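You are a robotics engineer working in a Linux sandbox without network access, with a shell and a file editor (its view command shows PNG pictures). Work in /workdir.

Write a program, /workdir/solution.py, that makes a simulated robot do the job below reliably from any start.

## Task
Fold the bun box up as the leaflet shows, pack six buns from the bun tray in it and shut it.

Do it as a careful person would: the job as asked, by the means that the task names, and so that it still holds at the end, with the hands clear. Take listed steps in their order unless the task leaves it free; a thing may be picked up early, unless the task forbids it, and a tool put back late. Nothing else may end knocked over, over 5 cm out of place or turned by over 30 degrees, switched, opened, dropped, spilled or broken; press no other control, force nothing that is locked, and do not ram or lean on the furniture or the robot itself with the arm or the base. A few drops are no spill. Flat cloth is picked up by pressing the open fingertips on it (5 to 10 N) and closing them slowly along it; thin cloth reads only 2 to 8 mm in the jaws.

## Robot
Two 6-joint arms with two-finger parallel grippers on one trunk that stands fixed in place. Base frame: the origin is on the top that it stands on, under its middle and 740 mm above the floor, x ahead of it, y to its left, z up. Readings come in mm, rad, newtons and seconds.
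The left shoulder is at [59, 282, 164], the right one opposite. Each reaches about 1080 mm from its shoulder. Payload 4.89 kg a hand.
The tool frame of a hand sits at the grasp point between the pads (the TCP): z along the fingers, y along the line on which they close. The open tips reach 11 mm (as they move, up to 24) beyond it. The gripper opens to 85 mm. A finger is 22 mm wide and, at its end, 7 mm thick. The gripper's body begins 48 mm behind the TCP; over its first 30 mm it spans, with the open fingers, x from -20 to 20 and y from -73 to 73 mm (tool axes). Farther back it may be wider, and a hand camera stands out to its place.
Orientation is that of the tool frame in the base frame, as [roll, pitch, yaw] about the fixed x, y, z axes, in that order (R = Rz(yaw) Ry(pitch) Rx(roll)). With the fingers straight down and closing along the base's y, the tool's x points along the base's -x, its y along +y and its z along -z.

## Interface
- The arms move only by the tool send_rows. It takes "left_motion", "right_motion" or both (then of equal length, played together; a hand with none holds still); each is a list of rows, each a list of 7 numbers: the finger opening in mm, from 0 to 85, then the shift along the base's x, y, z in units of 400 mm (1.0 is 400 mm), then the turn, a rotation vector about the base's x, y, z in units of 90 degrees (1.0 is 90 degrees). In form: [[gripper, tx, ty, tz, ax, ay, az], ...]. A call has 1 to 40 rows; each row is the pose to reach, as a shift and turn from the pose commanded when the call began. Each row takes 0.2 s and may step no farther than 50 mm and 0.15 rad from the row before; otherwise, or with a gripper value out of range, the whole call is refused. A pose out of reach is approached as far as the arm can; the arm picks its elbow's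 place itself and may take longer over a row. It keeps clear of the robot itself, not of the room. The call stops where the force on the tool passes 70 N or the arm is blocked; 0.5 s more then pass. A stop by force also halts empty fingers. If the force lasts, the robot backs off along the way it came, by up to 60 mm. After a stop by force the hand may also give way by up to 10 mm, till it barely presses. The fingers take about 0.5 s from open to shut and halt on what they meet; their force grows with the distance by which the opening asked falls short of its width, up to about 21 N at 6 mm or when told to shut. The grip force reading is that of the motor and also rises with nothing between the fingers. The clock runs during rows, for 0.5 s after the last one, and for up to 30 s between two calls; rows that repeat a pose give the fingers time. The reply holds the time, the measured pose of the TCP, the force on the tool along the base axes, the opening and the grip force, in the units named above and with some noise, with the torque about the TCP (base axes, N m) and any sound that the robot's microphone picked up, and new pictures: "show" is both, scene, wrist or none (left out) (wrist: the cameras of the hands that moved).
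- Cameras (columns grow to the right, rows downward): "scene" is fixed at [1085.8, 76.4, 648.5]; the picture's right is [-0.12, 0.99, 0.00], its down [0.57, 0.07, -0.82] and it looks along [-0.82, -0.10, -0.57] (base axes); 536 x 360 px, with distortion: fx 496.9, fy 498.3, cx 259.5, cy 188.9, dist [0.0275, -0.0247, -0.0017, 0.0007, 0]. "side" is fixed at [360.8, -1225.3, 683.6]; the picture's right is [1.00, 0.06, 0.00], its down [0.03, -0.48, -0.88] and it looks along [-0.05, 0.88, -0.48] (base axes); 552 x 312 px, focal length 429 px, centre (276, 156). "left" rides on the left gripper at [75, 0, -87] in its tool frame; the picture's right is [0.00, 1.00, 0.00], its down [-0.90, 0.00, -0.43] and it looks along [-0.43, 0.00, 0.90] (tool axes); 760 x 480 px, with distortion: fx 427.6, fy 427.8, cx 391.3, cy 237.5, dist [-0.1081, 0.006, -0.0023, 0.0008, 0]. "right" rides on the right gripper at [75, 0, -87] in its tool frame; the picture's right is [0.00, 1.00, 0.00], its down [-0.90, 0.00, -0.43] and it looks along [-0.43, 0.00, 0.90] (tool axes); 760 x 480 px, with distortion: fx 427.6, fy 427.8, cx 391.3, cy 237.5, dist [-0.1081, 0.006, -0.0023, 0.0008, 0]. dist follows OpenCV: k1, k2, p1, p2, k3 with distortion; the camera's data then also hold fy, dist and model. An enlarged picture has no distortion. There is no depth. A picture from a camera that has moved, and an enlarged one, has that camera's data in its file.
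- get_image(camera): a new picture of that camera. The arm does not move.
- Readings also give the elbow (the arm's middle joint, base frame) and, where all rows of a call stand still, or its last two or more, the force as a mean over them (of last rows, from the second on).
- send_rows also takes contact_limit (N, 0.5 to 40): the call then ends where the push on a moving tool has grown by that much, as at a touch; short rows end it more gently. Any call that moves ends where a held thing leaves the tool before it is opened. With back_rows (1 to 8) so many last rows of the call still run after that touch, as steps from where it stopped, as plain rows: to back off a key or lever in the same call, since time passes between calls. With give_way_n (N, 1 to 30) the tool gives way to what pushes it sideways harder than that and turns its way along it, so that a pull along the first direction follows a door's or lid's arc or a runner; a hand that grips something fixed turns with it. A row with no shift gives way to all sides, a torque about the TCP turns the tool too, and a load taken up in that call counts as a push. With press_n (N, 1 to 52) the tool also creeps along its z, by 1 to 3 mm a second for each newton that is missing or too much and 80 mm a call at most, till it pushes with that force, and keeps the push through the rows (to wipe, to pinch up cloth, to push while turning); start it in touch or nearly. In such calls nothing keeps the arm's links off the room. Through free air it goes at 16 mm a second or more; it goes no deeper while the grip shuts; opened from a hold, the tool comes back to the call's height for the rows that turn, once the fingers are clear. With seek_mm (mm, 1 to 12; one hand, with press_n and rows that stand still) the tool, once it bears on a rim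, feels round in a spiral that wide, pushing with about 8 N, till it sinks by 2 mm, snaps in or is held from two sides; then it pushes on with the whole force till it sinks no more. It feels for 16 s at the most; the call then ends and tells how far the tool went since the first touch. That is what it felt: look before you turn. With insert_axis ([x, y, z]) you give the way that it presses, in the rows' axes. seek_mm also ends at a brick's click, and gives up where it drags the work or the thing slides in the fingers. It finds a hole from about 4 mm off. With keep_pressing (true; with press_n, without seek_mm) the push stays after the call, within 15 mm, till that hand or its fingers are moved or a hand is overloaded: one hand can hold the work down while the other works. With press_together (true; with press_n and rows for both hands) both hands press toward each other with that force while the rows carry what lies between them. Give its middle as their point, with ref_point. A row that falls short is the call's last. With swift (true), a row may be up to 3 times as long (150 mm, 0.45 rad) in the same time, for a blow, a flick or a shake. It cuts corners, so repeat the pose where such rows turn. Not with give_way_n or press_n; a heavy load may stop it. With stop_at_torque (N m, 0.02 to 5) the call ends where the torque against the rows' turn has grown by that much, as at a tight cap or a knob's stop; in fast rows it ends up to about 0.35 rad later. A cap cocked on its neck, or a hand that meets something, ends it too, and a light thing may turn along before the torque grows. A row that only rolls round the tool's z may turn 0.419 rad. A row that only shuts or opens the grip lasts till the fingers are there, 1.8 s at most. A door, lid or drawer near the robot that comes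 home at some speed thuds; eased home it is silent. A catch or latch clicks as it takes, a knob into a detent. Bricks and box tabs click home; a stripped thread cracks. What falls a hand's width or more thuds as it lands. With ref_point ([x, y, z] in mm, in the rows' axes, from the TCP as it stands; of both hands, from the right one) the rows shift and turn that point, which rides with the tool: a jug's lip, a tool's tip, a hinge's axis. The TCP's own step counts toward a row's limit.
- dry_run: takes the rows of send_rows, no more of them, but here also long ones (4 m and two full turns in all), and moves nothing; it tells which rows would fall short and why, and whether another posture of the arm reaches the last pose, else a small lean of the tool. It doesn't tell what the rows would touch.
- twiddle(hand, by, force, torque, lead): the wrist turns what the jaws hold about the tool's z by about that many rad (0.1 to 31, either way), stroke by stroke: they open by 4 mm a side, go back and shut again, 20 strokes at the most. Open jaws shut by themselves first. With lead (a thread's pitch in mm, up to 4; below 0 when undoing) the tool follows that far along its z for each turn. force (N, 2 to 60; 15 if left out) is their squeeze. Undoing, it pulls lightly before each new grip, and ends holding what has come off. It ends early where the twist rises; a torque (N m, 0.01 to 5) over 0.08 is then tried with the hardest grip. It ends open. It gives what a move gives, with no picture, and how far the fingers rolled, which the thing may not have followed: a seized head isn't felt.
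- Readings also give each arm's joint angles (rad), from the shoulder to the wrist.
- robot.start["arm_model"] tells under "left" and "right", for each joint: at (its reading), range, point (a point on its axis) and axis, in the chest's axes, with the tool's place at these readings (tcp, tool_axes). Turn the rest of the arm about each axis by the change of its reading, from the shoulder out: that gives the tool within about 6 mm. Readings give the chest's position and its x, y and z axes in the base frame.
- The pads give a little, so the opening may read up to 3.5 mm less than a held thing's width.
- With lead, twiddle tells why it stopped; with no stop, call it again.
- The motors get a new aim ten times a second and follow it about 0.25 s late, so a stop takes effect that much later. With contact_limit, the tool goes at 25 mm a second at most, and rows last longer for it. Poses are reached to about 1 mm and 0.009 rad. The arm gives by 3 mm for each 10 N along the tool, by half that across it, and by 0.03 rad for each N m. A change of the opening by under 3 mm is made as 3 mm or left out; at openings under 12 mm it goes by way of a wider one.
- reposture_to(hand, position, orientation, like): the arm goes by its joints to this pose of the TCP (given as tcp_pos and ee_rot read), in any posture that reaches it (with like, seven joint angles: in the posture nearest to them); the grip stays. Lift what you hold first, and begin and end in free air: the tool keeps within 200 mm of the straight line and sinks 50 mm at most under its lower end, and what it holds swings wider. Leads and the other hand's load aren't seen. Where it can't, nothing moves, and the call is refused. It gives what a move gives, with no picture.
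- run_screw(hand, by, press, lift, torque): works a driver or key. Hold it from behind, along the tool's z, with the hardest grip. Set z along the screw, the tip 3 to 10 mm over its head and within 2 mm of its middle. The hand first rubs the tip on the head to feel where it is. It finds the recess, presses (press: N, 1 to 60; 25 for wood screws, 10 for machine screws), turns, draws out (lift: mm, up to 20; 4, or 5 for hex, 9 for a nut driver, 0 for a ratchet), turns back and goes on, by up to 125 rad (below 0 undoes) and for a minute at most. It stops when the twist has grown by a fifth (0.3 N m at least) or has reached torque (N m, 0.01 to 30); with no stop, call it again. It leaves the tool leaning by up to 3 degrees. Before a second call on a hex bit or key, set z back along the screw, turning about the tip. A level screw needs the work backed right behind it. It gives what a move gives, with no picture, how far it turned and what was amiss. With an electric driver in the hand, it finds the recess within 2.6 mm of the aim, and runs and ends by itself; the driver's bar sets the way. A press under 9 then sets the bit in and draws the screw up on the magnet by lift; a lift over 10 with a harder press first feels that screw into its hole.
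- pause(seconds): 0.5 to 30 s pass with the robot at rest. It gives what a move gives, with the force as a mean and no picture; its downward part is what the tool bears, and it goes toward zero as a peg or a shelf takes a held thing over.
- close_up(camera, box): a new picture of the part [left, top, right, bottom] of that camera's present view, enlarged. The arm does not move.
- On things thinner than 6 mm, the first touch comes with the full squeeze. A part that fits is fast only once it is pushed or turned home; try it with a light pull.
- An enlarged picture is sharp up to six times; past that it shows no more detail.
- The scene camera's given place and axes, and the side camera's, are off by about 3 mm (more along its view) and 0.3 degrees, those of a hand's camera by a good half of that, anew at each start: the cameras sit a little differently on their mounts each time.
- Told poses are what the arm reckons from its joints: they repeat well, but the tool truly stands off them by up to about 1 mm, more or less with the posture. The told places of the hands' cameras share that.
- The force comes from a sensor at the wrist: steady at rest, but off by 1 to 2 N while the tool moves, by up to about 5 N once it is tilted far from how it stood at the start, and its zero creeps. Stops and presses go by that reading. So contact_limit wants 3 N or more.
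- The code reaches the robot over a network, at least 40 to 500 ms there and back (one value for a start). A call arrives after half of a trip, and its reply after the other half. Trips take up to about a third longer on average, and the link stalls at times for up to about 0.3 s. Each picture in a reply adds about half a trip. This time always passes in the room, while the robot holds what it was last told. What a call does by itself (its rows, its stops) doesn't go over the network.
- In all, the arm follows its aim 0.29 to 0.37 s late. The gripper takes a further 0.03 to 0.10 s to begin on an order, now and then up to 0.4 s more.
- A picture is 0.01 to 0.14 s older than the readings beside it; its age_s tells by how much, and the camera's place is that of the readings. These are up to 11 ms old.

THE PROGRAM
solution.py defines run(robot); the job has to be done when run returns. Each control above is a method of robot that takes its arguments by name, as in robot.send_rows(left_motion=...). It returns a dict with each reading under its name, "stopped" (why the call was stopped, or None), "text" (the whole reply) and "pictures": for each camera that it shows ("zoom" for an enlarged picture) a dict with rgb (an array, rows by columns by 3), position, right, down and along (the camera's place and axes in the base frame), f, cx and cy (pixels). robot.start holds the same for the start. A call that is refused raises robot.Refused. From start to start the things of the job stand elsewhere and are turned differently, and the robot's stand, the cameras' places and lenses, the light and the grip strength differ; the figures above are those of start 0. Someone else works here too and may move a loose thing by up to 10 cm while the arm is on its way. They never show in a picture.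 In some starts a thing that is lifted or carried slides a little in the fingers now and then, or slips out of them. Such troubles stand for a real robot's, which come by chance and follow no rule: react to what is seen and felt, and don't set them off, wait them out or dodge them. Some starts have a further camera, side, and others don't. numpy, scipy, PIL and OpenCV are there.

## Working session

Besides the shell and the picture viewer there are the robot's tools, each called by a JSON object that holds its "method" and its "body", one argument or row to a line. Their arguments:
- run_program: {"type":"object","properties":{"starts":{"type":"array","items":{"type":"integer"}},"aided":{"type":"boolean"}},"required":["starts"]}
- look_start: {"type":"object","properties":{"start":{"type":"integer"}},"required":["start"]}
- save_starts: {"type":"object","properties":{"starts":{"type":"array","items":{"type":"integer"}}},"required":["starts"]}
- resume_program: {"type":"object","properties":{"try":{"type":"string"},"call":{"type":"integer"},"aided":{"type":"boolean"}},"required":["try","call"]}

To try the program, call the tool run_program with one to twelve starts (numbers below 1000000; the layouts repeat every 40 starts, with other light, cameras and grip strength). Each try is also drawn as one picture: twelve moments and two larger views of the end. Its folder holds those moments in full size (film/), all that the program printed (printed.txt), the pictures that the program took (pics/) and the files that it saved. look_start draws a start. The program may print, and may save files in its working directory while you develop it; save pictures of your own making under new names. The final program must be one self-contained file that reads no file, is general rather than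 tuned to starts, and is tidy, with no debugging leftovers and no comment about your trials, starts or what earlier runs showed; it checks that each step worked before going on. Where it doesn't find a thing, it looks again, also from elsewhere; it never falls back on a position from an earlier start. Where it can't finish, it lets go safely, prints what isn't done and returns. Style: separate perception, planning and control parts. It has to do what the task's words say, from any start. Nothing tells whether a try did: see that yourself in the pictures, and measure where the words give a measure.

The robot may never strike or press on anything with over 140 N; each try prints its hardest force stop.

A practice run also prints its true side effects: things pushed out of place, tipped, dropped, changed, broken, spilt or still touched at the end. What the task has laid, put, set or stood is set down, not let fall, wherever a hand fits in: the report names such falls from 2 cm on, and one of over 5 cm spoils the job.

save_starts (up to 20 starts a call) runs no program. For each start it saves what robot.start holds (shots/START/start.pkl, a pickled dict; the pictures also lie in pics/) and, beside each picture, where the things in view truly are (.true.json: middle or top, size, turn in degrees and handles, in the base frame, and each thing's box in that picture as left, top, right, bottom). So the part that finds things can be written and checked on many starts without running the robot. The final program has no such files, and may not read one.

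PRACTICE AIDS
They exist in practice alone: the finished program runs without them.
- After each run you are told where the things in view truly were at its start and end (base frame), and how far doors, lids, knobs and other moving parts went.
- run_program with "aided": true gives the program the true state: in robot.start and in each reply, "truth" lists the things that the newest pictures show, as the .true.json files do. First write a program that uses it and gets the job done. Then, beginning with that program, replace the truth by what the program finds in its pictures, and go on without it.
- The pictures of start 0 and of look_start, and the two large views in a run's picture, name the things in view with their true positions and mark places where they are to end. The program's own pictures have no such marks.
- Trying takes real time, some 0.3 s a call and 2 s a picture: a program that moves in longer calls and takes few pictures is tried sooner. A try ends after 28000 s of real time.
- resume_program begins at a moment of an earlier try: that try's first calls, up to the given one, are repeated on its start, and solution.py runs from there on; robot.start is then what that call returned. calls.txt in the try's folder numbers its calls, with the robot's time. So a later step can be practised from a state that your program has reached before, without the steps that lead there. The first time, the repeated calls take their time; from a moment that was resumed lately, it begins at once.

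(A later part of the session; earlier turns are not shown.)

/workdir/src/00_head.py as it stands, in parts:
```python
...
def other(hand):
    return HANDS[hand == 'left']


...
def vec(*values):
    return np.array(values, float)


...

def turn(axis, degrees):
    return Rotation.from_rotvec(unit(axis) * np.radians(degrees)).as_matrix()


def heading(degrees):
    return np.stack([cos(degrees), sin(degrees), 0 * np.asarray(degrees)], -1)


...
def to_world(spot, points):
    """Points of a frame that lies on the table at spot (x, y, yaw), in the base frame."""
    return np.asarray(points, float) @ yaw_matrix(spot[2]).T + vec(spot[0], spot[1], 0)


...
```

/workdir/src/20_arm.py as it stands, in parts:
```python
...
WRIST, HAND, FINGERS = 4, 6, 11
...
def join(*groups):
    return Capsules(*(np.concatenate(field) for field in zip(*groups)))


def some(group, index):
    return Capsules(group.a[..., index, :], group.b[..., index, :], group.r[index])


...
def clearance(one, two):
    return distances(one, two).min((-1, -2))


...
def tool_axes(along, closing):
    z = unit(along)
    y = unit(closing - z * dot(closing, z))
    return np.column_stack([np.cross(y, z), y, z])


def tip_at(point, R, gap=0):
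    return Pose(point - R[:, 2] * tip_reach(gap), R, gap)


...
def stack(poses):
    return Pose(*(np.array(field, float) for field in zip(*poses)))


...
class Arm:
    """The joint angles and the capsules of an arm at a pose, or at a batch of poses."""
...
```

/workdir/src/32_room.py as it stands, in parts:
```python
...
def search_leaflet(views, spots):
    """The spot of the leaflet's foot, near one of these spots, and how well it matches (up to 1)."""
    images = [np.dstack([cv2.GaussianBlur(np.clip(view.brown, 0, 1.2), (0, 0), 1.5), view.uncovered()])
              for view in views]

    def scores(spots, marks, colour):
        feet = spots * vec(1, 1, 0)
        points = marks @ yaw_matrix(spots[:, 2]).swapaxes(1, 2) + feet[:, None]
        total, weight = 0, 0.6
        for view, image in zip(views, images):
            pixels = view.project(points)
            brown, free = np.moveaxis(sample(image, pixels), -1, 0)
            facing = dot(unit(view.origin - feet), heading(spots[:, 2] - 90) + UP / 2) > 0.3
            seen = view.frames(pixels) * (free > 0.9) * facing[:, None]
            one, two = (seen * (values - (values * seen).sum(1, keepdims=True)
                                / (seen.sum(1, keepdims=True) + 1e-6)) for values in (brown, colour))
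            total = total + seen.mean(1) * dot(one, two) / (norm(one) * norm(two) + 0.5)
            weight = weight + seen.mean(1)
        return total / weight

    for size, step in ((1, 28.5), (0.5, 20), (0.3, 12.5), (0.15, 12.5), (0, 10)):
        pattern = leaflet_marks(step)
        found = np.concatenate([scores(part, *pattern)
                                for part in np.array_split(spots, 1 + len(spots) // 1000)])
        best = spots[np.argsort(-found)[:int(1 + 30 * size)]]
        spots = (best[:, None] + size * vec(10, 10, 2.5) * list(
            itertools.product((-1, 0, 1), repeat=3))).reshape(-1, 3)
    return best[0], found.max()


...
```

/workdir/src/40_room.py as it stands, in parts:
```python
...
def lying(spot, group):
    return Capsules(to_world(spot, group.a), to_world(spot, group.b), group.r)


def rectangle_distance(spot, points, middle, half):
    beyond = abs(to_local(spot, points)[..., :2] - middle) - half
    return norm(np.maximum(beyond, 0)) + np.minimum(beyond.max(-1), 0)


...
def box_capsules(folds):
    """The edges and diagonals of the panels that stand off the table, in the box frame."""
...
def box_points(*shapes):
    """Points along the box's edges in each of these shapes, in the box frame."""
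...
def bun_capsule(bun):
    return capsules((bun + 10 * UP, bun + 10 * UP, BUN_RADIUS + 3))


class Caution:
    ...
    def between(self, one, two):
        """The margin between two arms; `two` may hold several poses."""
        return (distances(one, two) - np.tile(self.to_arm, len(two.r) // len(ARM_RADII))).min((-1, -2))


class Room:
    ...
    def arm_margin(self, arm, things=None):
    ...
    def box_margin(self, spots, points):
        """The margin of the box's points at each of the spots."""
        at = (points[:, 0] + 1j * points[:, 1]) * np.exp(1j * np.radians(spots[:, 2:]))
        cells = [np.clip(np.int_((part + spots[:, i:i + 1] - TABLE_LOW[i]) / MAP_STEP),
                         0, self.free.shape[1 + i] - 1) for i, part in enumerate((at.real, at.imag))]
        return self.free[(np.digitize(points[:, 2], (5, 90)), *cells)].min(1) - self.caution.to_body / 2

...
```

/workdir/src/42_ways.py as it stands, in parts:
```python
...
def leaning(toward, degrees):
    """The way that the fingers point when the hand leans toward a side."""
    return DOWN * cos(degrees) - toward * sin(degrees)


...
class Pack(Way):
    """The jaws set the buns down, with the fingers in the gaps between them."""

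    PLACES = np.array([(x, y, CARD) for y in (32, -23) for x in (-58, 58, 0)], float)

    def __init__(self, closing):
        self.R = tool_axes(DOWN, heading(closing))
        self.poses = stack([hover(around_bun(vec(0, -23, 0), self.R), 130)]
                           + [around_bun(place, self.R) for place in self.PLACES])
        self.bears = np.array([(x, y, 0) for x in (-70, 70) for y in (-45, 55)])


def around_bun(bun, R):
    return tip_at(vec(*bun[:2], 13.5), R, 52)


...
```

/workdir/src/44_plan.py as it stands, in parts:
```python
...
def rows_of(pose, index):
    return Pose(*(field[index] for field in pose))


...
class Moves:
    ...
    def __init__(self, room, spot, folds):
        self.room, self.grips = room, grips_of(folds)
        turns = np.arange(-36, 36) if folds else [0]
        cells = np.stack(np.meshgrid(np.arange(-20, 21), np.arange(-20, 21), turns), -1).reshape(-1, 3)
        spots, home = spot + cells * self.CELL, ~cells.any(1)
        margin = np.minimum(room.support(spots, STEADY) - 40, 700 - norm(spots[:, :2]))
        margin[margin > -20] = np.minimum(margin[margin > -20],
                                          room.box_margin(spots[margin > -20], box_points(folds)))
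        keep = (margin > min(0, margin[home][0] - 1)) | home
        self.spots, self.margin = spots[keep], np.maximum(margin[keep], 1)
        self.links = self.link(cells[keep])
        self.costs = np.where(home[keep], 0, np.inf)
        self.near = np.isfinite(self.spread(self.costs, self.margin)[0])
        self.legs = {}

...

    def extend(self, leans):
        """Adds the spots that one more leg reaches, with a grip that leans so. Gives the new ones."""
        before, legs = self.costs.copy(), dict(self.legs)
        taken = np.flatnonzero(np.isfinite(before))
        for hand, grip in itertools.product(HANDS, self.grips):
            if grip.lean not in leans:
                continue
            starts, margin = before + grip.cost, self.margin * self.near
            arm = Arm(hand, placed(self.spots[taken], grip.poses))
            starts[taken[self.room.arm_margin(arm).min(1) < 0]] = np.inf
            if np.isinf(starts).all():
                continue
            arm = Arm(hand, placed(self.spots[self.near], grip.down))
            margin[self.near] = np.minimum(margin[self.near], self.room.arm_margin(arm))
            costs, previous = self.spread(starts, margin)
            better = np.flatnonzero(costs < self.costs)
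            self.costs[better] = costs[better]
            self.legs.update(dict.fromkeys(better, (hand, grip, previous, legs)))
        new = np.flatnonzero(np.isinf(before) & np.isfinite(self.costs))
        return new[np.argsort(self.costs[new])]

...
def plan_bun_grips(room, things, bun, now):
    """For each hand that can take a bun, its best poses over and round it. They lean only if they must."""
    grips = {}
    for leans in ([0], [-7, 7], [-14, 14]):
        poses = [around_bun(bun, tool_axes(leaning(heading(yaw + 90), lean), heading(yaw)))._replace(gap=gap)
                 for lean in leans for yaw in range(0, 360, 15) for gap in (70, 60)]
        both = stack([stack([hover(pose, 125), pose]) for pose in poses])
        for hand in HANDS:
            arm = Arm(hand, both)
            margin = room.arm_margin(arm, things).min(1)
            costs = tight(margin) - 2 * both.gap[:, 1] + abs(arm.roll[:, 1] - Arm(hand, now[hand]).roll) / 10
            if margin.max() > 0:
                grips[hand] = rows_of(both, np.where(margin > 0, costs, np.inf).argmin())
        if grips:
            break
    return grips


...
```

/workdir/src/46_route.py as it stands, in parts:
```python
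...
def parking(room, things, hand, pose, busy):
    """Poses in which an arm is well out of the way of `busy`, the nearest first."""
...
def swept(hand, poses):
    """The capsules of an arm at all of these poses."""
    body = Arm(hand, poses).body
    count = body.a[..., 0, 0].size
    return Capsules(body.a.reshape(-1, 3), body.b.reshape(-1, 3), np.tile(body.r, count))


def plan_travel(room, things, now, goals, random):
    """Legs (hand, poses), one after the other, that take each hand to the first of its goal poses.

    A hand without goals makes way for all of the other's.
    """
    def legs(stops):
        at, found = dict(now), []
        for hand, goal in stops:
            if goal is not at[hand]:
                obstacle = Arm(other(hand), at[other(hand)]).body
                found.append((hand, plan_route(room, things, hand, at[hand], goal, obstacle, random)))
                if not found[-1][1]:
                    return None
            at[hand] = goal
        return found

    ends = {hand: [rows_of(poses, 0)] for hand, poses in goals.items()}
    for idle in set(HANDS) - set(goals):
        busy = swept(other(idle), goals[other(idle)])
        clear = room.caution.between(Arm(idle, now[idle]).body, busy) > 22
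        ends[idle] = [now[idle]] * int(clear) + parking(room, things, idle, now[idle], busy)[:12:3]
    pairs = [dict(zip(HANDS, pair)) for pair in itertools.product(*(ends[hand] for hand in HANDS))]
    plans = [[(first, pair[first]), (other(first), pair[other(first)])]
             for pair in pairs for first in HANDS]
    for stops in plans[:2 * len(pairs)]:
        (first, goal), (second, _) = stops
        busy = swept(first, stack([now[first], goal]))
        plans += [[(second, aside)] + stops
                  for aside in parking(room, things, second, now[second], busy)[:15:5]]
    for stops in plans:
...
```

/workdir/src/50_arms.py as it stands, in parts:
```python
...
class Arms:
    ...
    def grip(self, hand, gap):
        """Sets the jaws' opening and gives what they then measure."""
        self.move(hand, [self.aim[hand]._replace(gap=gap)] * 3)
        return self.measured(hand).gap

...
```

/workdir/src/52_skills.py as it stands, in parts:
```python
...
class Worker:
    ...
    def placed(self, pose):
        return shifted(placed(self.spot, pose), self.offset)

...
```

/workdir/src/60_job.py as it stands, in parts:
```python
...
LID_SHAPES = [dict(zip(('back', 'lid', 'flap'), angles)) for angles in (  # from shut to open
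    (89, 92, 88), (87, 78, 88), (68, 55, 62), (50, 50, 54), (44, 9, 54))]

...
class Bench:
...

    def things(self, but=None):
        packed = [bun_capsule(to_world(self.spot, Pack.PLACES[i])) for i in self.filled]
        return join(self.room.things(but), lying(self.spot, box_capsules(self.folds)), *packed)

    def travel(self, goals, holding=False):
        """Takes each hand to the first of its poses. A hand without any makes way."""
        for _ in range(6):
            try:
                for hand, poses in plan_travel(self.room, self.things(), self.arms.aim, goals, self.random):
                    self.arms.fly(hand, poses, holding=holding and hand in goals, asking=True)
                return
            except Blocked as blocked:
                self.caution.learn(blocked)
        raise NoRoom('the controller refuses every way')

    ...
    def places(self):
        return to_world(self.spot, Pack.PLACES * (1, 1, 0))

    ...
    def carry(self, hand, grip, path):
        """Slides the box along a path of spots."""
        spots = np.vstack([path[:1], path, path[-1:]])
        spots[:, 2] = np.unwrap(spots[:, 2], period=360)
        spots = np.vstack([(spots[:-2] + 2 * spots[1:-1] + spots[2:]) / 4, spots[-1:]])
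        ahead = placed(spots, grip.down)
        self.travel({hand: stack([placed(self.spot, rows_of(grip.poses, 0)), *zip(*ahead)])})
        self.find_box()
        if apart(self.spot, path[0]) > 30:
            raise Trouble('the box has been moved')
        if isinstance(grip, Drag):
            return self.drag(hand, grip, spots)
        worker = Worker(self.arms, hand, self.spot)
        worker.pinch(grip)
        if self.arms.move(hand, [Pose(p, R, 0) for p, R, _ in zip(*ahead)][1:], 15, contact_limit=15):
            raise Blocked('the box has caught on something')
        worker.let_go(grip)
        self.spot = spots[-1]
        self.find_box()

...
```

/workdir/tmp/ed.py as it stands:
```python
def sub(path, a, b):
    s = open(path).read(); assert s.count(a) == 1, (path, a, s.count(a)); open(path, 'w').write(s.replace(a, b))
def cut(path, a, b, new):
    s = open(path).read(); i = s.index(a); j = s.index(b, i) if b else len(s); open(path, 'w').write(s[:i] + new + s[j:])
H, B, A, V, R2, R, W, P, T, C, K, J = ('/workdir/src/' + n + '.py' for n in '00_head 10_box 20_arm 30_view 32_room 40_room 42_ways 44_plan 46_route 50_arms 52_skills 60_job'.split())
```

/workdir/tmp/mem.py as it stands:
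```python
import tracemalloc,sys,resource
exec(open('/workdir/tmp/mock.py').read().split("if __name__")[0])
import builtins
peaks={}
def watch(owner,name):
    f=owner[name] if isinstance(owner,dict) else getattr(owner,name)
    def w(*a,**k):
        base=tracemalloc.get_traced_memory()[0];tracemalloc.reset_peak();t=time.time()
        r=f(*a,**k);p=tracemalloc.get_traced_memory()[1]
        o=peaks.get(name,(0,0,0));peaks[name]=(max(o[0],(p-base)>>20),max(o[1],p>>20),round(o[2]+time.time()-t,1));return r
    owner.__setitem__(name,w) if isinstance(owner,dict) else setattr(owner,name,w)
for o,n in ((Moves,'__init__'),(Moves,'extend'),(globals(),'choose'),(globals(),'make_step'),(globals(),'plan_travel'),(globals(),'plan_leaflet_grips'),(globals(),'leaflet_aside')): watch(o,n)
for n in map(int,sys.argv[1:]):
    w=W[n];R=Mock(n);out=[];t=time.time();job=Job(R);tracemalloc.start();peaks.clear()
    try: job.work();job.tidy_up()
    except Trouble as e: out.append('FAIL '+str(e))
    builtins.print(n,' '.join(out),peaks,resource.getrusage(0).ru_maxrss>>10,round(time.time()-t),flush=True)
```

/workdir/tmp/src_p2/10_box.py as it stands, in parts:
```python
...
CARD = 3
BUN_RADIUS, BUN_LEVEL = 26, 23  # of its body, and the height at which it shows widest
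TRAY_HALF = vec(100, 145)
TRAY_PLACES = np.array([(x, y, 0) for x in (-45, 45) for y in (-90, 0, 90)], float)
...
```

```bash
cd /workdir && pkill -f mem.py; cat tmp/m0.txt; cd tmp && python3 - <<'E'
from ed import *
sub(H,'''def turn(axis, degrees):''','''def in_parts(function, batch):
    """Applies a function to a large batch part by part, which spares memory."""
    return np.concatenate([function(part) for part in np.array_split(batch, 1 + len(batch) // 1000)])


def turn(axis, degrees):''')
sub(R2,'''        found = np.concatenate([scores(part, *pattern)
                                for part in np.array_split(spots, 1 + len(spots) // 1000)])
''','''        found = in_parts(lambda part: scores(part, *pattern), spots)
''')
sub(P,'''        margin[margin > -20] = np.minimum(margin[margin > -20],
                                          room.box_margin(spots[margin > -20], box_points(folds)))
''','''        points, on_table = box_points(folds), margin > -20
        margin[on_table] = np.minimum(margin[on_table],
                                      in_parts(lambda part: room.box_margin(part, points), spots[on_table]))
''')
sub(P,'''            arm = Arm(hand, placed(self.spots[taken], grip.poses))
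            starts[taken[self.room.arm_margin(arm).min(1) < 0]] = np.inf
            if np.isinf(starts).all():
                continue
            arm = Arm(hand, placed(self.spots[self.near], grip.down))
            margin[self.near] = np.minimum(margin[self.near], self.room.arm_margin(arm))
''','''            starts[taken[self.arm_margin(hand, grip.poses, taken).min(1) < 0]] = np.inf
            if np.isinf(starts).all():
                continue
            margin[self.near] = np.minimum(margin[self.near], self.arm_margin(hand, grip.down, self.near))
''')
sub(P,'''    def extend(self, leans):''','''    def arm_margin(self, hand, poses, which):
        return in_parts(lambda spots: self.room.arm_margin(Arm(hand, placed(spots, poses))), self.spots[which])

    def extend(self, leans):''')
# idle hand clear of the carried box
sub(T,'''def plan_travel(room, things, now, goals, random):
    """Legs (hand, poses), one after the other, that take each hand to the first of its goal poses.

    A hand without goals makes way for all of the other's.
    """''','''def plan_travel(room, things, now, goals, coming, random):
    """Legs (hand, poses), one after the other, that take each hand to the first of its goal poses.

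    A hand without goals makes way for all of the other's, and for the things that are `coming`.
    """''')
sub(T,'''        busy = swept(other(idle), goals[other(idle)])
        clear = room.caution.between(Arm(idle, now[idle]).body, busy) > 22
        ends[idle] = [now[idle]] * int(clear) + parking(room, things, idle, now[idle], busy)[:12:3]
''','''        busy, body = swept(other(idle), goals[other(idle)]), Arm(idle, now[idle]).body
        clear = room.caution.between(body, busy) > 22 and all(
            clearance(some(body, slice(WRIST, None)), thing) > 15 for thing in coming)
        places = parking(room, join(things, *coming), idle, now[idle], busy)
        ends[idle] = [now[idle]] * int(clear) + places[:12:3]
''')
sub(J,'''    def travel(self, goals, holding=False):''','''    def travel(self, goals, holding=False, coming=()):''')
sub(J,'''                for hand, poses in plan_travel(self.room, self.things(), self.arms.aim, goals, self.random):
''','''                for hand, poses in plan_travel(self.room, self.things(), self.arms.aim, goals, coming,
                                               self.random):
''')
sub(J,'''        self.travel({hand: stack([placed(self.spot, rows_of(grip.poses, 0)), *zip(*ahead)])})
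''','''        self.travel({hand: stack([placed(self.spot, rows_of(grip.poses, 0)), *zip(*ahead)])},
                    coming=[lying(spot, box_capsules(self.folds)) for spot in spots])
''')
sub(J,'''(50, 50, 54), (44, 9, 54))]''','''(50, 50, 54), (44, 9, 54), (28, 6, 52))]''')
# buns off the tray
sub(R,'''    def things(self, but=None):
        """The tray, the buns and the leaflet, as what a hand may not touch; but for one of them.

        The fingers that take a bun stay above the tray's rim.
        """
        things = [bun_capsule(bun) for bun in self.buns if bun is not but]
        if but is None or but is self.board:
''','''    def on_tray(self, bun):
        return rectangle_distance(self.tray, bun, 0, TRAY_HALF) < 0

    def things(self, but=None):
        """The tray, the buns and the leaflet, as what a hand may not touch; but for one of them.

        The fingers that take a bun from the tray stay above its rim.
        """
        things = [bun_capsule(bun) for bun in self.buns if bun is not but]
        if but is None or but is self.board or not self.on_tray(but):
''')
sub(B,'''TRAY_HALF = vec(100, 145)''','''TRAY_HALF, TRAY_FLOOR = vec(100, 145), 4''')
sub(W,'''    PLACES = np.array([(x, y, CARD) for y in (32, -23) for x in (-58, 58, 0)], float)''','''    PLACES = np.array([(x, y, 0) for y in (32, -23) for x in (-58, 58, 0)], float)''')
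sub(W,'''def around_bun(bun, R):
    return tip_at(vec(*bun[:2], 13.5), R, 52)
''','''def around_bun(bun, R, floor=CARD + 1):
    """The fingertips reach a little below the widest part of a bun that lies on a floor this high."""
    return tip_at(vec(*bun[:2], floor + 9.5), R, 52)
''')
sub(J,'''        return to_world(self.spot, Pack.PLACES * (1, 1, 0))''','''        return to_world(self.spot, Pack.PLACES)''')
sub(P,'''    grips = {}
    for leans in ([0], [-7, 7], [-14, 14]):
        poses = [around_bun(bun, tool_axes(leaning(heading(yaw + 90), lean), heading(yaw)))._replace(gap=gap)
                 for lean in leans for yaw in range(0, 360, 15) for gap in (70, 60)]
''','''    grips, floor = {}, TRAY_FLOOR * room.on_tray(bun)
    for leans in ([0], [-7, 7], [-14, 14]):
        Rs = [tool_axes(leaning(heading(yaw + 90), lean), heading(yaw))
              for lean in leans for yaw in range(0, 360, 15)]
        poses = [around_bun(bun, R, floor)._replace(gap=gap) for R in Rs for gap in (70, 60)]
''')
E
grep -n "PLACES" ../src/*.py | cut -c1-170
```

```text
24 P L130 P rwL lwR rbeL lbeR rfeL >l(-90,-190,-43) lfeR frR flL >r(10,-215,-68) lwiL rwiR >l(85,-190,-78) baL >l(135,-190,-78) buL buL buL buL buL >l(210,-115,-88) buR liL L130 {'make_step': (4, 18, 64.9), 'choose': (24, 52, 24.4), '__init__': (554, 566, 8.3), 'extend': (101, 128, 14.2), 'leaflet_aside': (28, 34, 2.3), 'plan_travel': (6, 17, 43.5), 'plan_leaflet_grips': (28, 34, 10.5)} 693 211
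../src/10_box.py:10:TRAY_PLACES = np.array([(x, y, 0) for x in (-45, 45) for y in (-90, 0, 90)], float)
../src/32_room.py:19:        shifts = np.int_(np.round(to_world((0, 0, yaw), TRAY_PLACES)[:, :2] / step))
../src/42_ways.py:168:    PLACES = np.array([(x, y, 0) for y in (32, -23) for x in (-58, 58, 0)], float)
../src/42_ways.py:173:                           + [around_bun(place, self.R) for place in self.PLACES])
../src/60_job.py:30:        packed = [bun_capsule(to_world(self.spot, Pack.PLACES[i])) for i in self.filled]
../src/60_job.py:65:            on_table = np.vstack([to_world(box.spot, [0 * UP]), to_world(tray, TRAY_PLACES), 0 * UP])
../src/60_job.py:69:                self.room = Room(edge, leaflet, tray, list(to_world(tray, TRAY_PLACES)), self.caution)
../src/60_job.py:111:        return to_world(self.spot, Pack.PLACES)
../src/60_job.py:124:            if len(loose) + len(self.filled) >= len(Pack.PLACES):
../src/60_job.py:214:        if len(self.filled) < len(Pack.PLACES):
../src/60_job.py:308:        hand, place = choice.hand, min(set(range(len(Pack.PLACES))) - self.filled)
../src/60_job.py:309:        down = around_bun(Pack.PLACES[place], choice.work.R)._replace(gap=BUN_GRIP)
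../src/60_job.py:328:        if len(self.filled) < len(Pack.PLACES):
../src/60_job.py:366:        if len(self.filled) == len(Pack.PLACES) and 'buns' not in self.done:
```

```bash
cd /workdir && ls && wc -l src/*.py && cat src/60_job.py
```

```text
__pycache__
dev
last
lg
mk
mkd
pics
runs
shots
solution.py
src
start0
sum
tmp
    98 src/00_head.py
    68 src/10_box.py
   184 src/20_arm.py
   220 src/30_view.py
   148 src/32_room.py
   182 src/40_room.py
   324 src/42_ways.py
   303 src/44_plan.py
   122 src/46_route.py
   154 src/50_arms.py
   189 src/52_skills.py
   438 src/60_job.py
  2430 total
# ---------------------------------------------------------------- the job: looking and getting about

GLANCES = ((26, 50), (58, 50), (40, 300), (58, -150))  # a hand's tilt, and the x that it looks toward
LID_SHAPES = [dict(zip(('back', 'lid', 'flap'), angles)) for angles in (  # from shut to open
    (89, 92, 88), (87, 78, 88), (68, 55, 62), (50, 50, 54), (44, 9, 54), (28, 6, 52))]


def glance(hand, pose, tilt, x):
    """The pose in which a hand looks toward the robot's middle, its wrist staying where it is."""
    wrist = pose.p - WRIST_TO_TCP * pose.R[:, 2]
    way = unit((vec(x, 100 * SIDE[hand], 0) - wrist) * (1, 1, 0))
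    z = way * sin(tilt) + DOWN * cos(tilt)
    return Pose(wrist + WRIST_TO_TCP * z, tool_axes(z, np.cross(z, way)), pose.gap)


def apart(one, two):
    """How far a thing's outer parts move from one spot to the other."""
    return norm(one[:2] - two[:2]) + 3 * abs(wrap(one[2] - two[2]))


class Bench:
    """What is known of the things on the table, and the looks and moves that keep it known."""

    def __init__(self, robot):
        self.arms, self.caution, self.random = Arms(robot), Caution(), np.random.default_rng(0)
        self.rest, self.tried = dict(self.arms.aim), Counter()
        self.room, self.spot, self.folds, self.filled = None, None, {}, set()

    def things(self, but=None):
        packed = [bun_capsule(to_world(self.spot, Pack.PLACES[i])) for i in self.filled]
        return join(self.room.things(but), lying(self.spot, box_capsules(self.folds)), *packed)

    def travel(self, goals, holding=False, coming=()):
        """Takes each hand to the first of its poses. A hand without any makes way."""
        for _ in range(6):
            try:
                for hand, poses in plan_travel(self.room, self.things(), self.arms.aim, goals, coming,
                                               self.random):
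                    self.arms.fly(hand, poses, holding=holding and hand in goals, asking=True)
                return
            except Blocked as blocked:
                self.caution.learn(blocked)
        raise NoRoom('the controller refuses every way')

    def go_to_rest(self):
        self.travel({hand: stack([hover(pose, 290)]) for hand, pose in self.rest.items()})

    def glances(self):
        """From where they rest, the hands look toward the robot. Gives all the views so far."""
        views = self.arms.views(HANDS)
        for count, (tilt, x) in enumerate(GLANCES):
            for hand in HANDS:
                self.arms.fly(hand, [glance(hand, self.rest[hand], tilt, x)])
            views += self.arms.views(HANDS)
            if count:
                yield views + self.arms.views(['scene'])

    def survey(self):
        """Finds the blank, the tray and its buns, the leaflet and the table's edge."""
        for views, lead in zip(self.glances(), (30, 30, 5)):
            box = fit_box(views, search_box(views, {}), {}, {})
            tray, buns = search_tray(views)
            beyond = vec(*to_world(box.spot, 400 * Y)[:2], box.spot[2])
            leaflet, match = search_leaflet(views[2:], spots_near(beyond, 500, 300, 60))
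            on_table = np.vstack([to_world(box.spot, [0 * UP]), to_world(tray, TRAY_PLACES), 0 * UP])
            edge, clear_by = search_table_edge(views, leaflet, on_table)
            if box.share > 0.5 and np.median(buns) > 0.4 and match > 0.3 and clear_by > lead:
                self.spot = box.spot
                self.room = Room(edge, leaflet, tray, list(to_world(tray, TRAY_PLACES)), self.caution)
                return
        raise Trouble('the box, the tray and the leaflet are not all to be seen')

    def looks_at(self, point):
        """Views of a point from above, by one hand after the other."""
        for hand, pose in plan_looks(self.room, self.things(), self.arms.aim, point):
            try:
                self.travel({hand: stack([pose])})
            except NoRoom:
                continue
            yield self.arms.views([hand, other(hand), 'scene'])

    def fit(self, views, shapes):
        """The best fit of the box in one of these shapes; where it was, or else farther off."""
        def fitted(spot, folds):
            return fit_box(views, spot, folds, {name: 8 if name in LID_SHAPES[0] else 3 for name in folds})

        fits = [fitted(self.spot, folds) for folds in shapes]
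        if max(fit.share for fit in fits) < 0.65:
            fits += [fitted(search_box(views, folds, self.spot[:2]), folds) for folds in shapes]
        return max(fits, key=lambda fit: fit.share)

    def find_box(self, *shapes, anywhere=False):
        """Looks where the box is now; `anywhere` lets the hands go for a better view."""
        for views in itertools.chain([self.arms.views()], self.looks_at(self.spot) if anywhere else ()):
            fit = self.fit(views, shapes or [self.folds])
            if fit.share > 0.45 and fit.error < 4.5:
                self.spot = fit.spot
                return views, fit
        raise Trouble('the box does not look as it should')

    def find_leaflet(self):
        self.go_to_rest()
        for views in self.glances():
            leaflet, match = search_leaflet(views[2:], spots_near(self.room.leaflet, 180, 140, 35))
            if match > 0.35:
                self.room = self.room.having(leaflet=leaflet)
                return
        raise Trouble('the leaflet is not to be seen')

    def places(self):
        return to_world(self.spot, Pack.PLACES)

    def take_stock(self):
        """Looks whether the packed buns are in their places, and finds all the others anew."""
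        loose, hands = [], [self.arms.aim[hand].p for hand in HANDS]
        hands.sort(key=lambda at: norm(at[:2] - self.room.tray[:2]))
        for point in (self.spot, self.room.tray, hands[0], (self.room.tray + self.spot) / 2, hands[1]):
            for views in itertools.islice(self.looks_at(point), 1):
                if point is self.spot:
                    self.spot = self.fit(views, [self.folds]).spot
                    self.filled = {i for i in self.filled if shows_bun(views[0], self.places()[i]) > -0.3}
                known = loose + [self.places()[i] for i in self.filled]
                loose += [bun for bun in find_buns(views[0]) if all(norm(bun - at) > 20 for at in known)]
            if len(loose) + len(self.filled) >= len(Pack.PLACES):
                break
        self.room = self.room.having(buns=loose, tray=follow_tray(self.room.tray, self.room.buns, loose))

    def carry(self, hand, grip, path):
        """Slides the box along a path of spots."""
        spots = np.vstack([path[:1], path, path[-1:]])
        spots[:, 2] = np.unwrap(spots[:, 2], period=360)
        spots = np.vstack([(spots[:-2] + 2 * spots[1:-1] + spots[2:]) / 4, spots[-1:]])
        ahead = placed(spots, grip.down)
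        self.travel({hand: stack([placed(self.spot, rows_of(grip.poses, 0)), *zip(*ahead)])},
                    coming=[lying(spot, box_capsules(self.folds)) for spot in spots])
        self.find_box()
        if apart(self.spot, path[0]) > 30:
            raise Trouble('the box has been moved')
        if isinstance(grip, Drag):
            return self.drag(hand, grip, spots)
        worker = Worker(self.arms, hand, self.spot)
        worker.pinch(grip)
        if self.arms.move(hand, [Pose(p, R, 0) for p, R, _ in zip(*ahead)][1:], 15, contact_limit=15):
            raise Blocked('the box has caught on something')
        worker.let_go(grip)
        self.spot = spots[-1]
        self.find_box()

    def drag(self, hand, grip, spots):
        """The blank lags behind the fingers, so it is drawn on in strokes."""
        for _ in range(4 + len(spots) // 2):
            nearest = np.argmin(norm(spots[:, :2] - self.spot[:2]))
            way = (spots[min(nearest + 4, len(spots) - 1)] - self.spot) * (1, 1, 0)
            if norm(way) < 5:
                return
            stroke = way + unit(way) * min(0.4 * norm(way), 15)
            Worker(self.arms, hand, self.spot).lower(shifted(grip.down, 4 * UP))
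            self.arms.press(hand, 11)
            self.arms.move(hand, [shifted(self.arms.aim[hand], stroke)], 12, press_n=11)
            self.arms.lift(hand, grip.poses.p[0, 2])
            self.spot = self.spot + 0.7 * stroke
            self.find_box()

    def reach_for_leaflet(self, goal):
        """Brings a hand over the leaflet's edge. Gives the hand and its grip."""
        for hand, grip in plan_leaflet_grips(self.room, self.things(self.room.board), goal, self.tried):
            poses = [pose for spot in (self.room.leaflet, goal) for pose in zip(*placed(spot, grip.poses))]
            with suppress(NoRoom):
                self.travel({hand: stack(poses)})
                return hand, grip
        raise NoRoom('no hand can take the leaflet')

    def slide_leaflet(self, goal):
        """Takes the leaflet by its edge and slides it to a spot."""
        start = self.room.leaflet
        if apart(start, goal) < 30:
            return
        self.go_to_rest()
        self.room.keep_within(self.room.having(leaflet=goal))
        hand, grip = self.reach_for_leaflet(goal)
        try:
            self.arms.try_out(hand, [placed(start, grip.down), placed(goal, grip.down)])
            Worker(self.arms, hand, start).slide_edge(grip, goal)
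        except Trouble:
            self.tried['leaflet', grip.slant] += 1
            raise
        self.room = self.room.having(leaflet=goal)
        self.find_leaflet()
        if apart(self.room.leaflet, goal) > 40:
            raise Trouble('the leaflet has not come along')


# ---------------------------------------------------------------- the job: its steps

STAGES = [[f'{side} wall' for side in SIDES],
          [f'{side} {end} ear' for side in SIDES for end in ENDS], ['front'],
          [f'{side} wing' for side in SIDES] + ['flap'], ['back']]
SKILLS = {Swing: Worker.swing, EarPush: Worker.turn_ear, FrontSwing: Worker.lock_front,
          BackSwing: Worker.raise_back}
MOST_TRIES = 7  # at one step


class Job(Bench):
    def __init__(self, robot):
        super().__init__(robot)
        self.done, self.plan, self.may_slide = [], [], True

    def bun_grips(self, bun):
        return plan_bun_grips(self.room, self.things(bun), bun, self.arms.aim)

    def stages(self):
        """The tasks that are left."""
        stages = [[Task(name, HANDS) for name in stage if name not in self.done] for stage in STAGES]
        if len(self.filled) < len(Pack.PLACES):
            reach = {tuple(self.bun_grips(bun)) for bun in self.room.buns}
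            if not any(reach):
                raise Trouble('no bun is within reach')
            stages.append([Task('bun', hands) for hands in sorted(reach) if hands])
        return tuple(tuple(stage) for stage in [*stages, [Task('lid', HANDS)]] if stage)

    def make_plan(self):
        """Plans the rest of the job. The leaflet is slid aside only if there is no room otherwise."""
        plan = Planner(self.room, self.tried, self.random).plan(State(self.spot, self.folds, self.stages()))
        if self.may_slide and (not plan or plan[-1].then.stages):
            goal, gain = leaflet_aside(self.room)
            if gain > 8 and leaflet_distance(goal, to_world(self.spot, box_points(self.folds))).min() > 0:
                self.may_slide = False
                self.persist(lambda: self.slide_leaflet(goal), self.find_leaflet)
                return self.make_plan()
        if not plan:
            raise NoRoom('there is no room for the next step')
        return plan

    def get_ready(self):
        """Gives the way to do the next step, once the box lies where the hands can do it."""
        stages = self.stages()
        while self.plan and without(stages, self.plan[0].choice.step.name, self.plan[0].choice.hand) == stages:
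            del self.plan[0]
        for _ in range(5):
            self.plan = self.plan or self.make_plan()
            carries, choice, then = self.plan[0]
            self.plan[0] = Turn([], choice, then)
            for carry in carries:
                if apart(self.spot, carry.path[0]) < 25:
                    self.carry(*carry)
            if apart(self.spot, choice.spot) < 40 and still_fits(self.room, self.spot, choice, self.random):
                return choice
            self.plan = []
        raise Trouble('the box does not go where it is needed')

    def hover_over(self, choice, goals):
        """Brings the hands to their places, and makes sure that the box is still under them."""
        self.travel(goals)
        before = self.spot
        self.find_box()
        if apart(before, self.spot) > 25 or not still_fits(self.room, self.spot, choice, self.random):
            raise Trouble('the box has been moved')
        return [Worker(self.arms, hand, self.spot) for hand in goals]

    def confirm(self, step):
        """Makes sure that the box has the shape that the step was to give it."""
        views, _ = self.find_box(step.after, self.folds, anywhere=True)
        for views in itertools.chain([views], self.looks_at(self.spot)):
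            rather = shows_rather(views, self.spot, step.after, self.folds)
            if abs(rather) > 0.3:
                break
        if rather < 0.1:
            raise Trouble(f'the {step.name} has not stayed')
        self.folds = step.after
        self.done.append(step.name)

    def fold(self, choice):
        work, hold = choice.work, choice.hold
        worker, holder = self.hover_over(choice, {choice.hand: placed(self.spot, work.poses),
                                                  other(choice.hand): placed(self.spot, hold.poses)})
        holder.hold(hold, work.holding)
        worker.try_out(work)
        SKILLS[type(work)](worker, work)
        worker.leave(work)
        holder.let_go(hold)
        self.confirm(choice.step)

    def take_bun(self, hand, then):
        """Takes the bun that lies nearest to the box. Gives the pose in which it was gripped."""
        bun = min((bun for bun in self.room.buns if hand in self.bun_grips(bun)),
                  key=lambda bun: norm(bun[:2] - self.spot[:2]))
        poses = self.bun_grips(bun)[hand]
        self.travel({hand: stack([*zip(*poses), *zip(*then)])})
        found = [each for each in find_buns(*self.arms.views([hand])) if norm(each - bun) < 20]
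        if not found:
            raise Trouble('the bun has been moved')
        grip = shifted(rows_of(poses, 1), found[0] - bun)
        if self.arms.ease_down(hand, grip, 24):
            raise Trouble('a finger came down on something')
        self.arms.grip(hand, BUN_GRIP)
        if not self.arms.holds(hand):
            raise Trouble('the jaws did not get the bun')
        self.room.buns = [each for each in self.room.buns if each is not bun]
        return grip._replace(gap=BUN_GRIP)

    def set_bun_down(self, hand, pose):
        self.arms.ease_down(hand, pose, 15)
        self.arms.grip(hand, BUN_GRIP + 10)
        self.arms.lift(hand, 130)

    def pack(self, choice):
        """Takes a loose bun and sets it down on a free place in the box."""
        hand, place = choice.hand, min(set(range(len(Pack.PLACES))) - self.filled)
        down = around_bun(Pack.PLACES[place], choice.work.R)._replace(gap=BUN_GRIP)
        grip = self.take_bun(hand, placed(self.spot, choice.work.poses))
        try:
            self.arms.lift(hand, 100, holding=True)
            self.travel({hand: placed(self.spot, stack([hover(down, 105), down]))}, holding=True)
            before = self.spot
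            self.find_box()
            if apart(before, self.spot) > 25 or not self.arms.holds(hand):
                raise Trouble('the bun or the box is not where it was')
        except Trouble:
            if self.arms.holds(hand):
                self.travel({hand: stack([hover(grip, 105), grip])})
                self.set_bun_down(hand, grip)
            raise
        self.set_bun_down(hand, placed(self.spot, down))
        self.filled.add(place)

    def check_packed(self):
        self.take_stock()
        if len(self.filled) < len(Pack.PLACES):
            raise Trouble('not all the buns lie in their places')
        self.done.append('buns')

    def shut(self, choice):
        work, hold, hand = choice.work, choice.hold, choice.hand
        laid = {**self.folds, 'back': 90, 'lid': 70}
        waiting, route = plan_waiting(
            self.room, join(self.room.things(), lying(self.spot, box_capsules(laid))), other(hand),
            placed(self.spot, rows_of(hold.poses, 0)),
            swept(hand, placed(self.spot, work.poses)),
            Arm(hand, placed(self.spot, work.laying(160))).body, self.random)
        worker, stop = self.hover_over(choice, {hand: placed(self.spot, work.poses),
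                                                other(hand): stack([waiting])})
        worker.try_out(work)
        worker.lay_lid(work)
        self.arms.fly(stop.hand, route)
        stop.back_up(hold, worker, work)
        worker.tuck_flap(work)
        worker.press_lid(work)
        stop.move([hold.at(20)], 8)
        stop.leave(hold)
        self.arms.lift(hand, HOVER)
        self.spot = self.spot + worker.offset * (1, 1, 0)
        self.find_lid()
        if 'lid' not in self.done:
            raise Trouble('the lid has not stayed shut')

    def find_lid(self):
        """Looks how far the lid stands open, and notes it as done if it is shut."""
        fit = self.find_box(*({**self.folds, **shape} for shape in LID_SHAPES), anywhere=True)[1]
        self.folds = {**self.folds, **{name: fit.folds[name] for name in LID_SHAPES[0]}}
        if self.folds['back'] + self.folds['lid'] > 174:
            self.done.append('lid')

    def next_step(self):
        if 'lid' in self.done:
            return None
        if len(self.filled) == len(Pack.PLACES) and 'buns' not in self.done:
            return self.check_packed()
        choice = self.get_ready()
        try:
            {'bun': self.pack, 'lid': self.shut}.get(choice.step.name, self.fold)(choice)
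        except Trouble:
            self.tried[choice.step.name, choice.step.works.index(choice.work)] += 1
            raise

    def let_go(self):
        """Opens the jaws a little and lifts the hands, the higher one first."""
        for hand in sorted(HANDS, key=lambda hand: -self.arms.aim[hand].p[2]):
            self.arms.settle(hand)
            pose = self.arms.measured(hand)
            if pose.p[2] < 260:
                with suppress(Blocked):
                    if pose.gap > 0.5:
                        self.arms.grip(hand, min(85, pose.gap + 12))
                    if pose.p[2] < 120:
                        self.arms.lift(hand, 130)

    def look_again(self):
        """Finds out how things stand after a step that went wrong."""
        self.plan = []
        if 'buns' in self.done:
            self.find_lid()
        elif 'back' in self.done:
            self.find_box(anywhere=True)
            self.take_stock()
        else:
            self.find_box(anywhere=True)

    def persist(self, action, recover):
        """Does something, and tries again while that goes wrong."""
        for count in range(MOST_TRIES):
            try:
                if count:
                    self.let_go()
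                    recover()
                return action()
            except Trouble as trouble:
                if count == MOST_TRIES - 1:
                    raise
                print(f'Trying again: {trouble}.')
                if isinstance(trouble, Blocked):
                    self.caution.learn(trouble)

    def work(self):
        if not self.room:
            self.survey()
        while 'lid' not in self.done:
            self.persist(self.next_step, self.look_again)
            self.caution.forget()

    def tidy_up(self):
        self.let_go()
        if self.room.leaflet is not self.room.home:
            self.persist(lambda: self.slide_leaflet(self.room.home), self.find_leaflet)
        self.go_to_rest()


def run(robot):
    job = Job(robot)
    try:
        job.work()
    except Trouble as trouble:
        missing = [name for name in [*sum(STAGES, []), 'buns', 'lid'] if name not in job.done]
        print(f'Giving up: {trouble}. Not done: {", ".join(missing)}.')
    try:
        if job.room:
            job.tidy_up()
    except Trouble as trouble:
        print(f'Not tidied up: {trouble}.')
```

```bash
cd /workdir && cat src/00_head.py src/10_box.py
```

```text
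"""Folds the bun box up, packs six buns in it and shuts it.

Lengths are in mm and angles in degrees. The parts, in this order: the models of the box and
the arms, perception, planning, control, and the job that ties them together.
"""
import copy
import itertools
import re
from collections import Counter, namedtuple
from contextlib import suppress

import cv2
import numpy as np
from scipy.sparse import csr_matrix
from scipy.sparse.csgraph import dijkstra
from scipy.spatial.transform import Rotation

X, Y, UP = np.eye(3)
DOWN = -UP
HANDS = ('left', 'right')


class Trouble(Exception):
    """A step did not go as planned."""


class NoRoom(Trouble):
    """The planner finds no way."""


class Blocked(Trouble):
    """A move cannot be made. If the controller refuses it, `bodies` are the arms as they would stand."""

    def __init__(self, why, *bodies):
        super().__init__(why)
        self.bodies = bodies


def other(hand):
    return HANDS[hand == 'left']


def sin(degrees):
    return np.sin(np.radians(degrees))


def cos(degrees):
    return np.cos(np.radians(degrees))


def wrap(degrees):
    return (degrees + 180) % 360 - 180


def vec(*values):
    return np.array(values, float)


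def dot(a, b):
    return np.einsum('...i,...i->...', a, b)


def norm(v):
    return np.sqrt(dot(v, v))


def unit(v):
    v = np.asarray(v, float)
    return v / (norm(v)[..., None] + 1e-12)


def in_parts(function, batch):
    """Applies a function to a large batch part by part, which spares memory."""
    return np.concatenate([function(part) for part in np.array_split(batch, 1 + len(batch) // 1000)])


def turn(axis, degrees):
    return Rotation.from_rotvec(unit(axis) * np.radians(degrees)).as_matrix()


def heading(degrees):
    return np.stack([cos(degrees), sin(degrees), 0 * np.asarray(degrees)], -1)


def yaw_matrix(degrees):
    x = heading(degrees)
    return np.stack([x, np.cross(UP, x), np.broadcast_to(UP, x.shape)], -1)


def to_world(spot, points):
    """Points of a frame that lies on the table at spot (x, y, yaw), in the base frame."""
    return np.asarray(points, float) @ yaw_matrix(spot[2]).T + vec(spot[0], spot[1], 0)


def to_local(spot, points):
    return (np.asarray(points, float) - vec(spot[0], spot[1], 0)) @ yaw_matrix(spot[2])


# ---------------------------------------------------------------- model: the things of the job

# The box frame lies under the middle of the box's floor, with y toward the lid. A panel turns up
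# about the line that lies `hinge` along `out` in the flat blank.
Panel = namedtuple('Panel', 'parent out hinge outline')

CARD = 3
BUN_RADIUS, BUN_LEVEL = 26, 23  # of its body, and the height at which it shows widest
TRAY_HALF, TRAY_FLOOR = vec(100, 145), 4
TRAY_PLACES = np.array([(x, y, 0) for x in (-45, 45) for y in (-90, 0, 90)], float)
LEAFLET_HALF_WIDTH, LEAFLET_LENGTH, LEAFLET_LEAN = 210, 300, 28
SIDES = {'left': -1, 'right': 1}
ENDS = {'front': -1, 'back': 1}


def symmetric(*half):
    return np.array(half + tuple((-x, y) for x, y in half[::-1]), float)


def blank_panels():
    panels = {
        'floor': Panel(None, Y, 0, symmetric((99, -74), (99, 74))),
        'front': Panel('floor', -Y, 74, symmetric((99, -125), (99, -74))),
        'rim': Panel('front', -Y, 125, symmetric((97, -132), (97, -125))),
        'inner': Panel('rim', -Y, 132, symmetric((94.5, -179.5), (97, -132))),
        'back': Panel('floor', Y, 74, symmetric((99, 74), (99, 124.5))),
        'lid': Panel('back', Y, 124.5, symmetric((95.5, 124.5), (95.5, 263))),
        'flap': Panel('lid', Y, 263, symmetric((90, 263), (78.5, 305.5))),
    }
    for side, sx in SIDES.items():
        panels[f'{side} wall'] = Panel('floor', sx * X, 99, vec(sx, 1) * vec(
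            (99, -71), (150.5, -71), (150.5, 71), (99, 71)))
        panels[f'{side} wing'] = Panel('lid', sx * X, 95, vec(sx, 1) * vec(
            (95, 130), (120, 147), (138.5, 177), (138.5, 240), (95, 257)))
        for end, sy in ENDS.items():
            panels[f'{side} {end} ear'] = Panel(f'{side} wall', sy * Y, 71, vec(sx, sy) * vec(
                (103, 71), (149, 71), (149, 113), (138, 129.5), (103, 129.5)))
    return panels


PANELS = blank_panels()


def panel_frames(folds):
    """For each panel, the turn and shift that take it from the flat blank to its place."""
    frames = {}
    for name, (parent, out, hinge, _) in PANELS.items():
        R, t = frames.get(parent, (np.eye(3), np.zeros(3)))
        if folds.get(name):
            own, pivot = turn(np.cross(out, UP), folds[name]), out * hinge + UP * CARD / 2
            R, t = R @ own, t + R @ (pivot - own @ pivot)
        frames[name] = R, t
    return frames


def on_panel(frame, points, level=CARD / 2):
    R, t = frame
    return np.asarray(points) @ R[:, :2].T + level * R[:, 2] + t


def along_outline(outline, step):
    """Points along a polygon, and its direction at each."""
    points, ways = [], []
    for a, b in zip(outline, np.roll(outline, -1, 0)):
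        count = max(1, round(norm(b - a) / step))
        points += [a + (b - a) * (i + 0.5) / count for i in range(count)]
        ways += [unit(b - a)] * count
    return np.array(points), np.array(ways)
```

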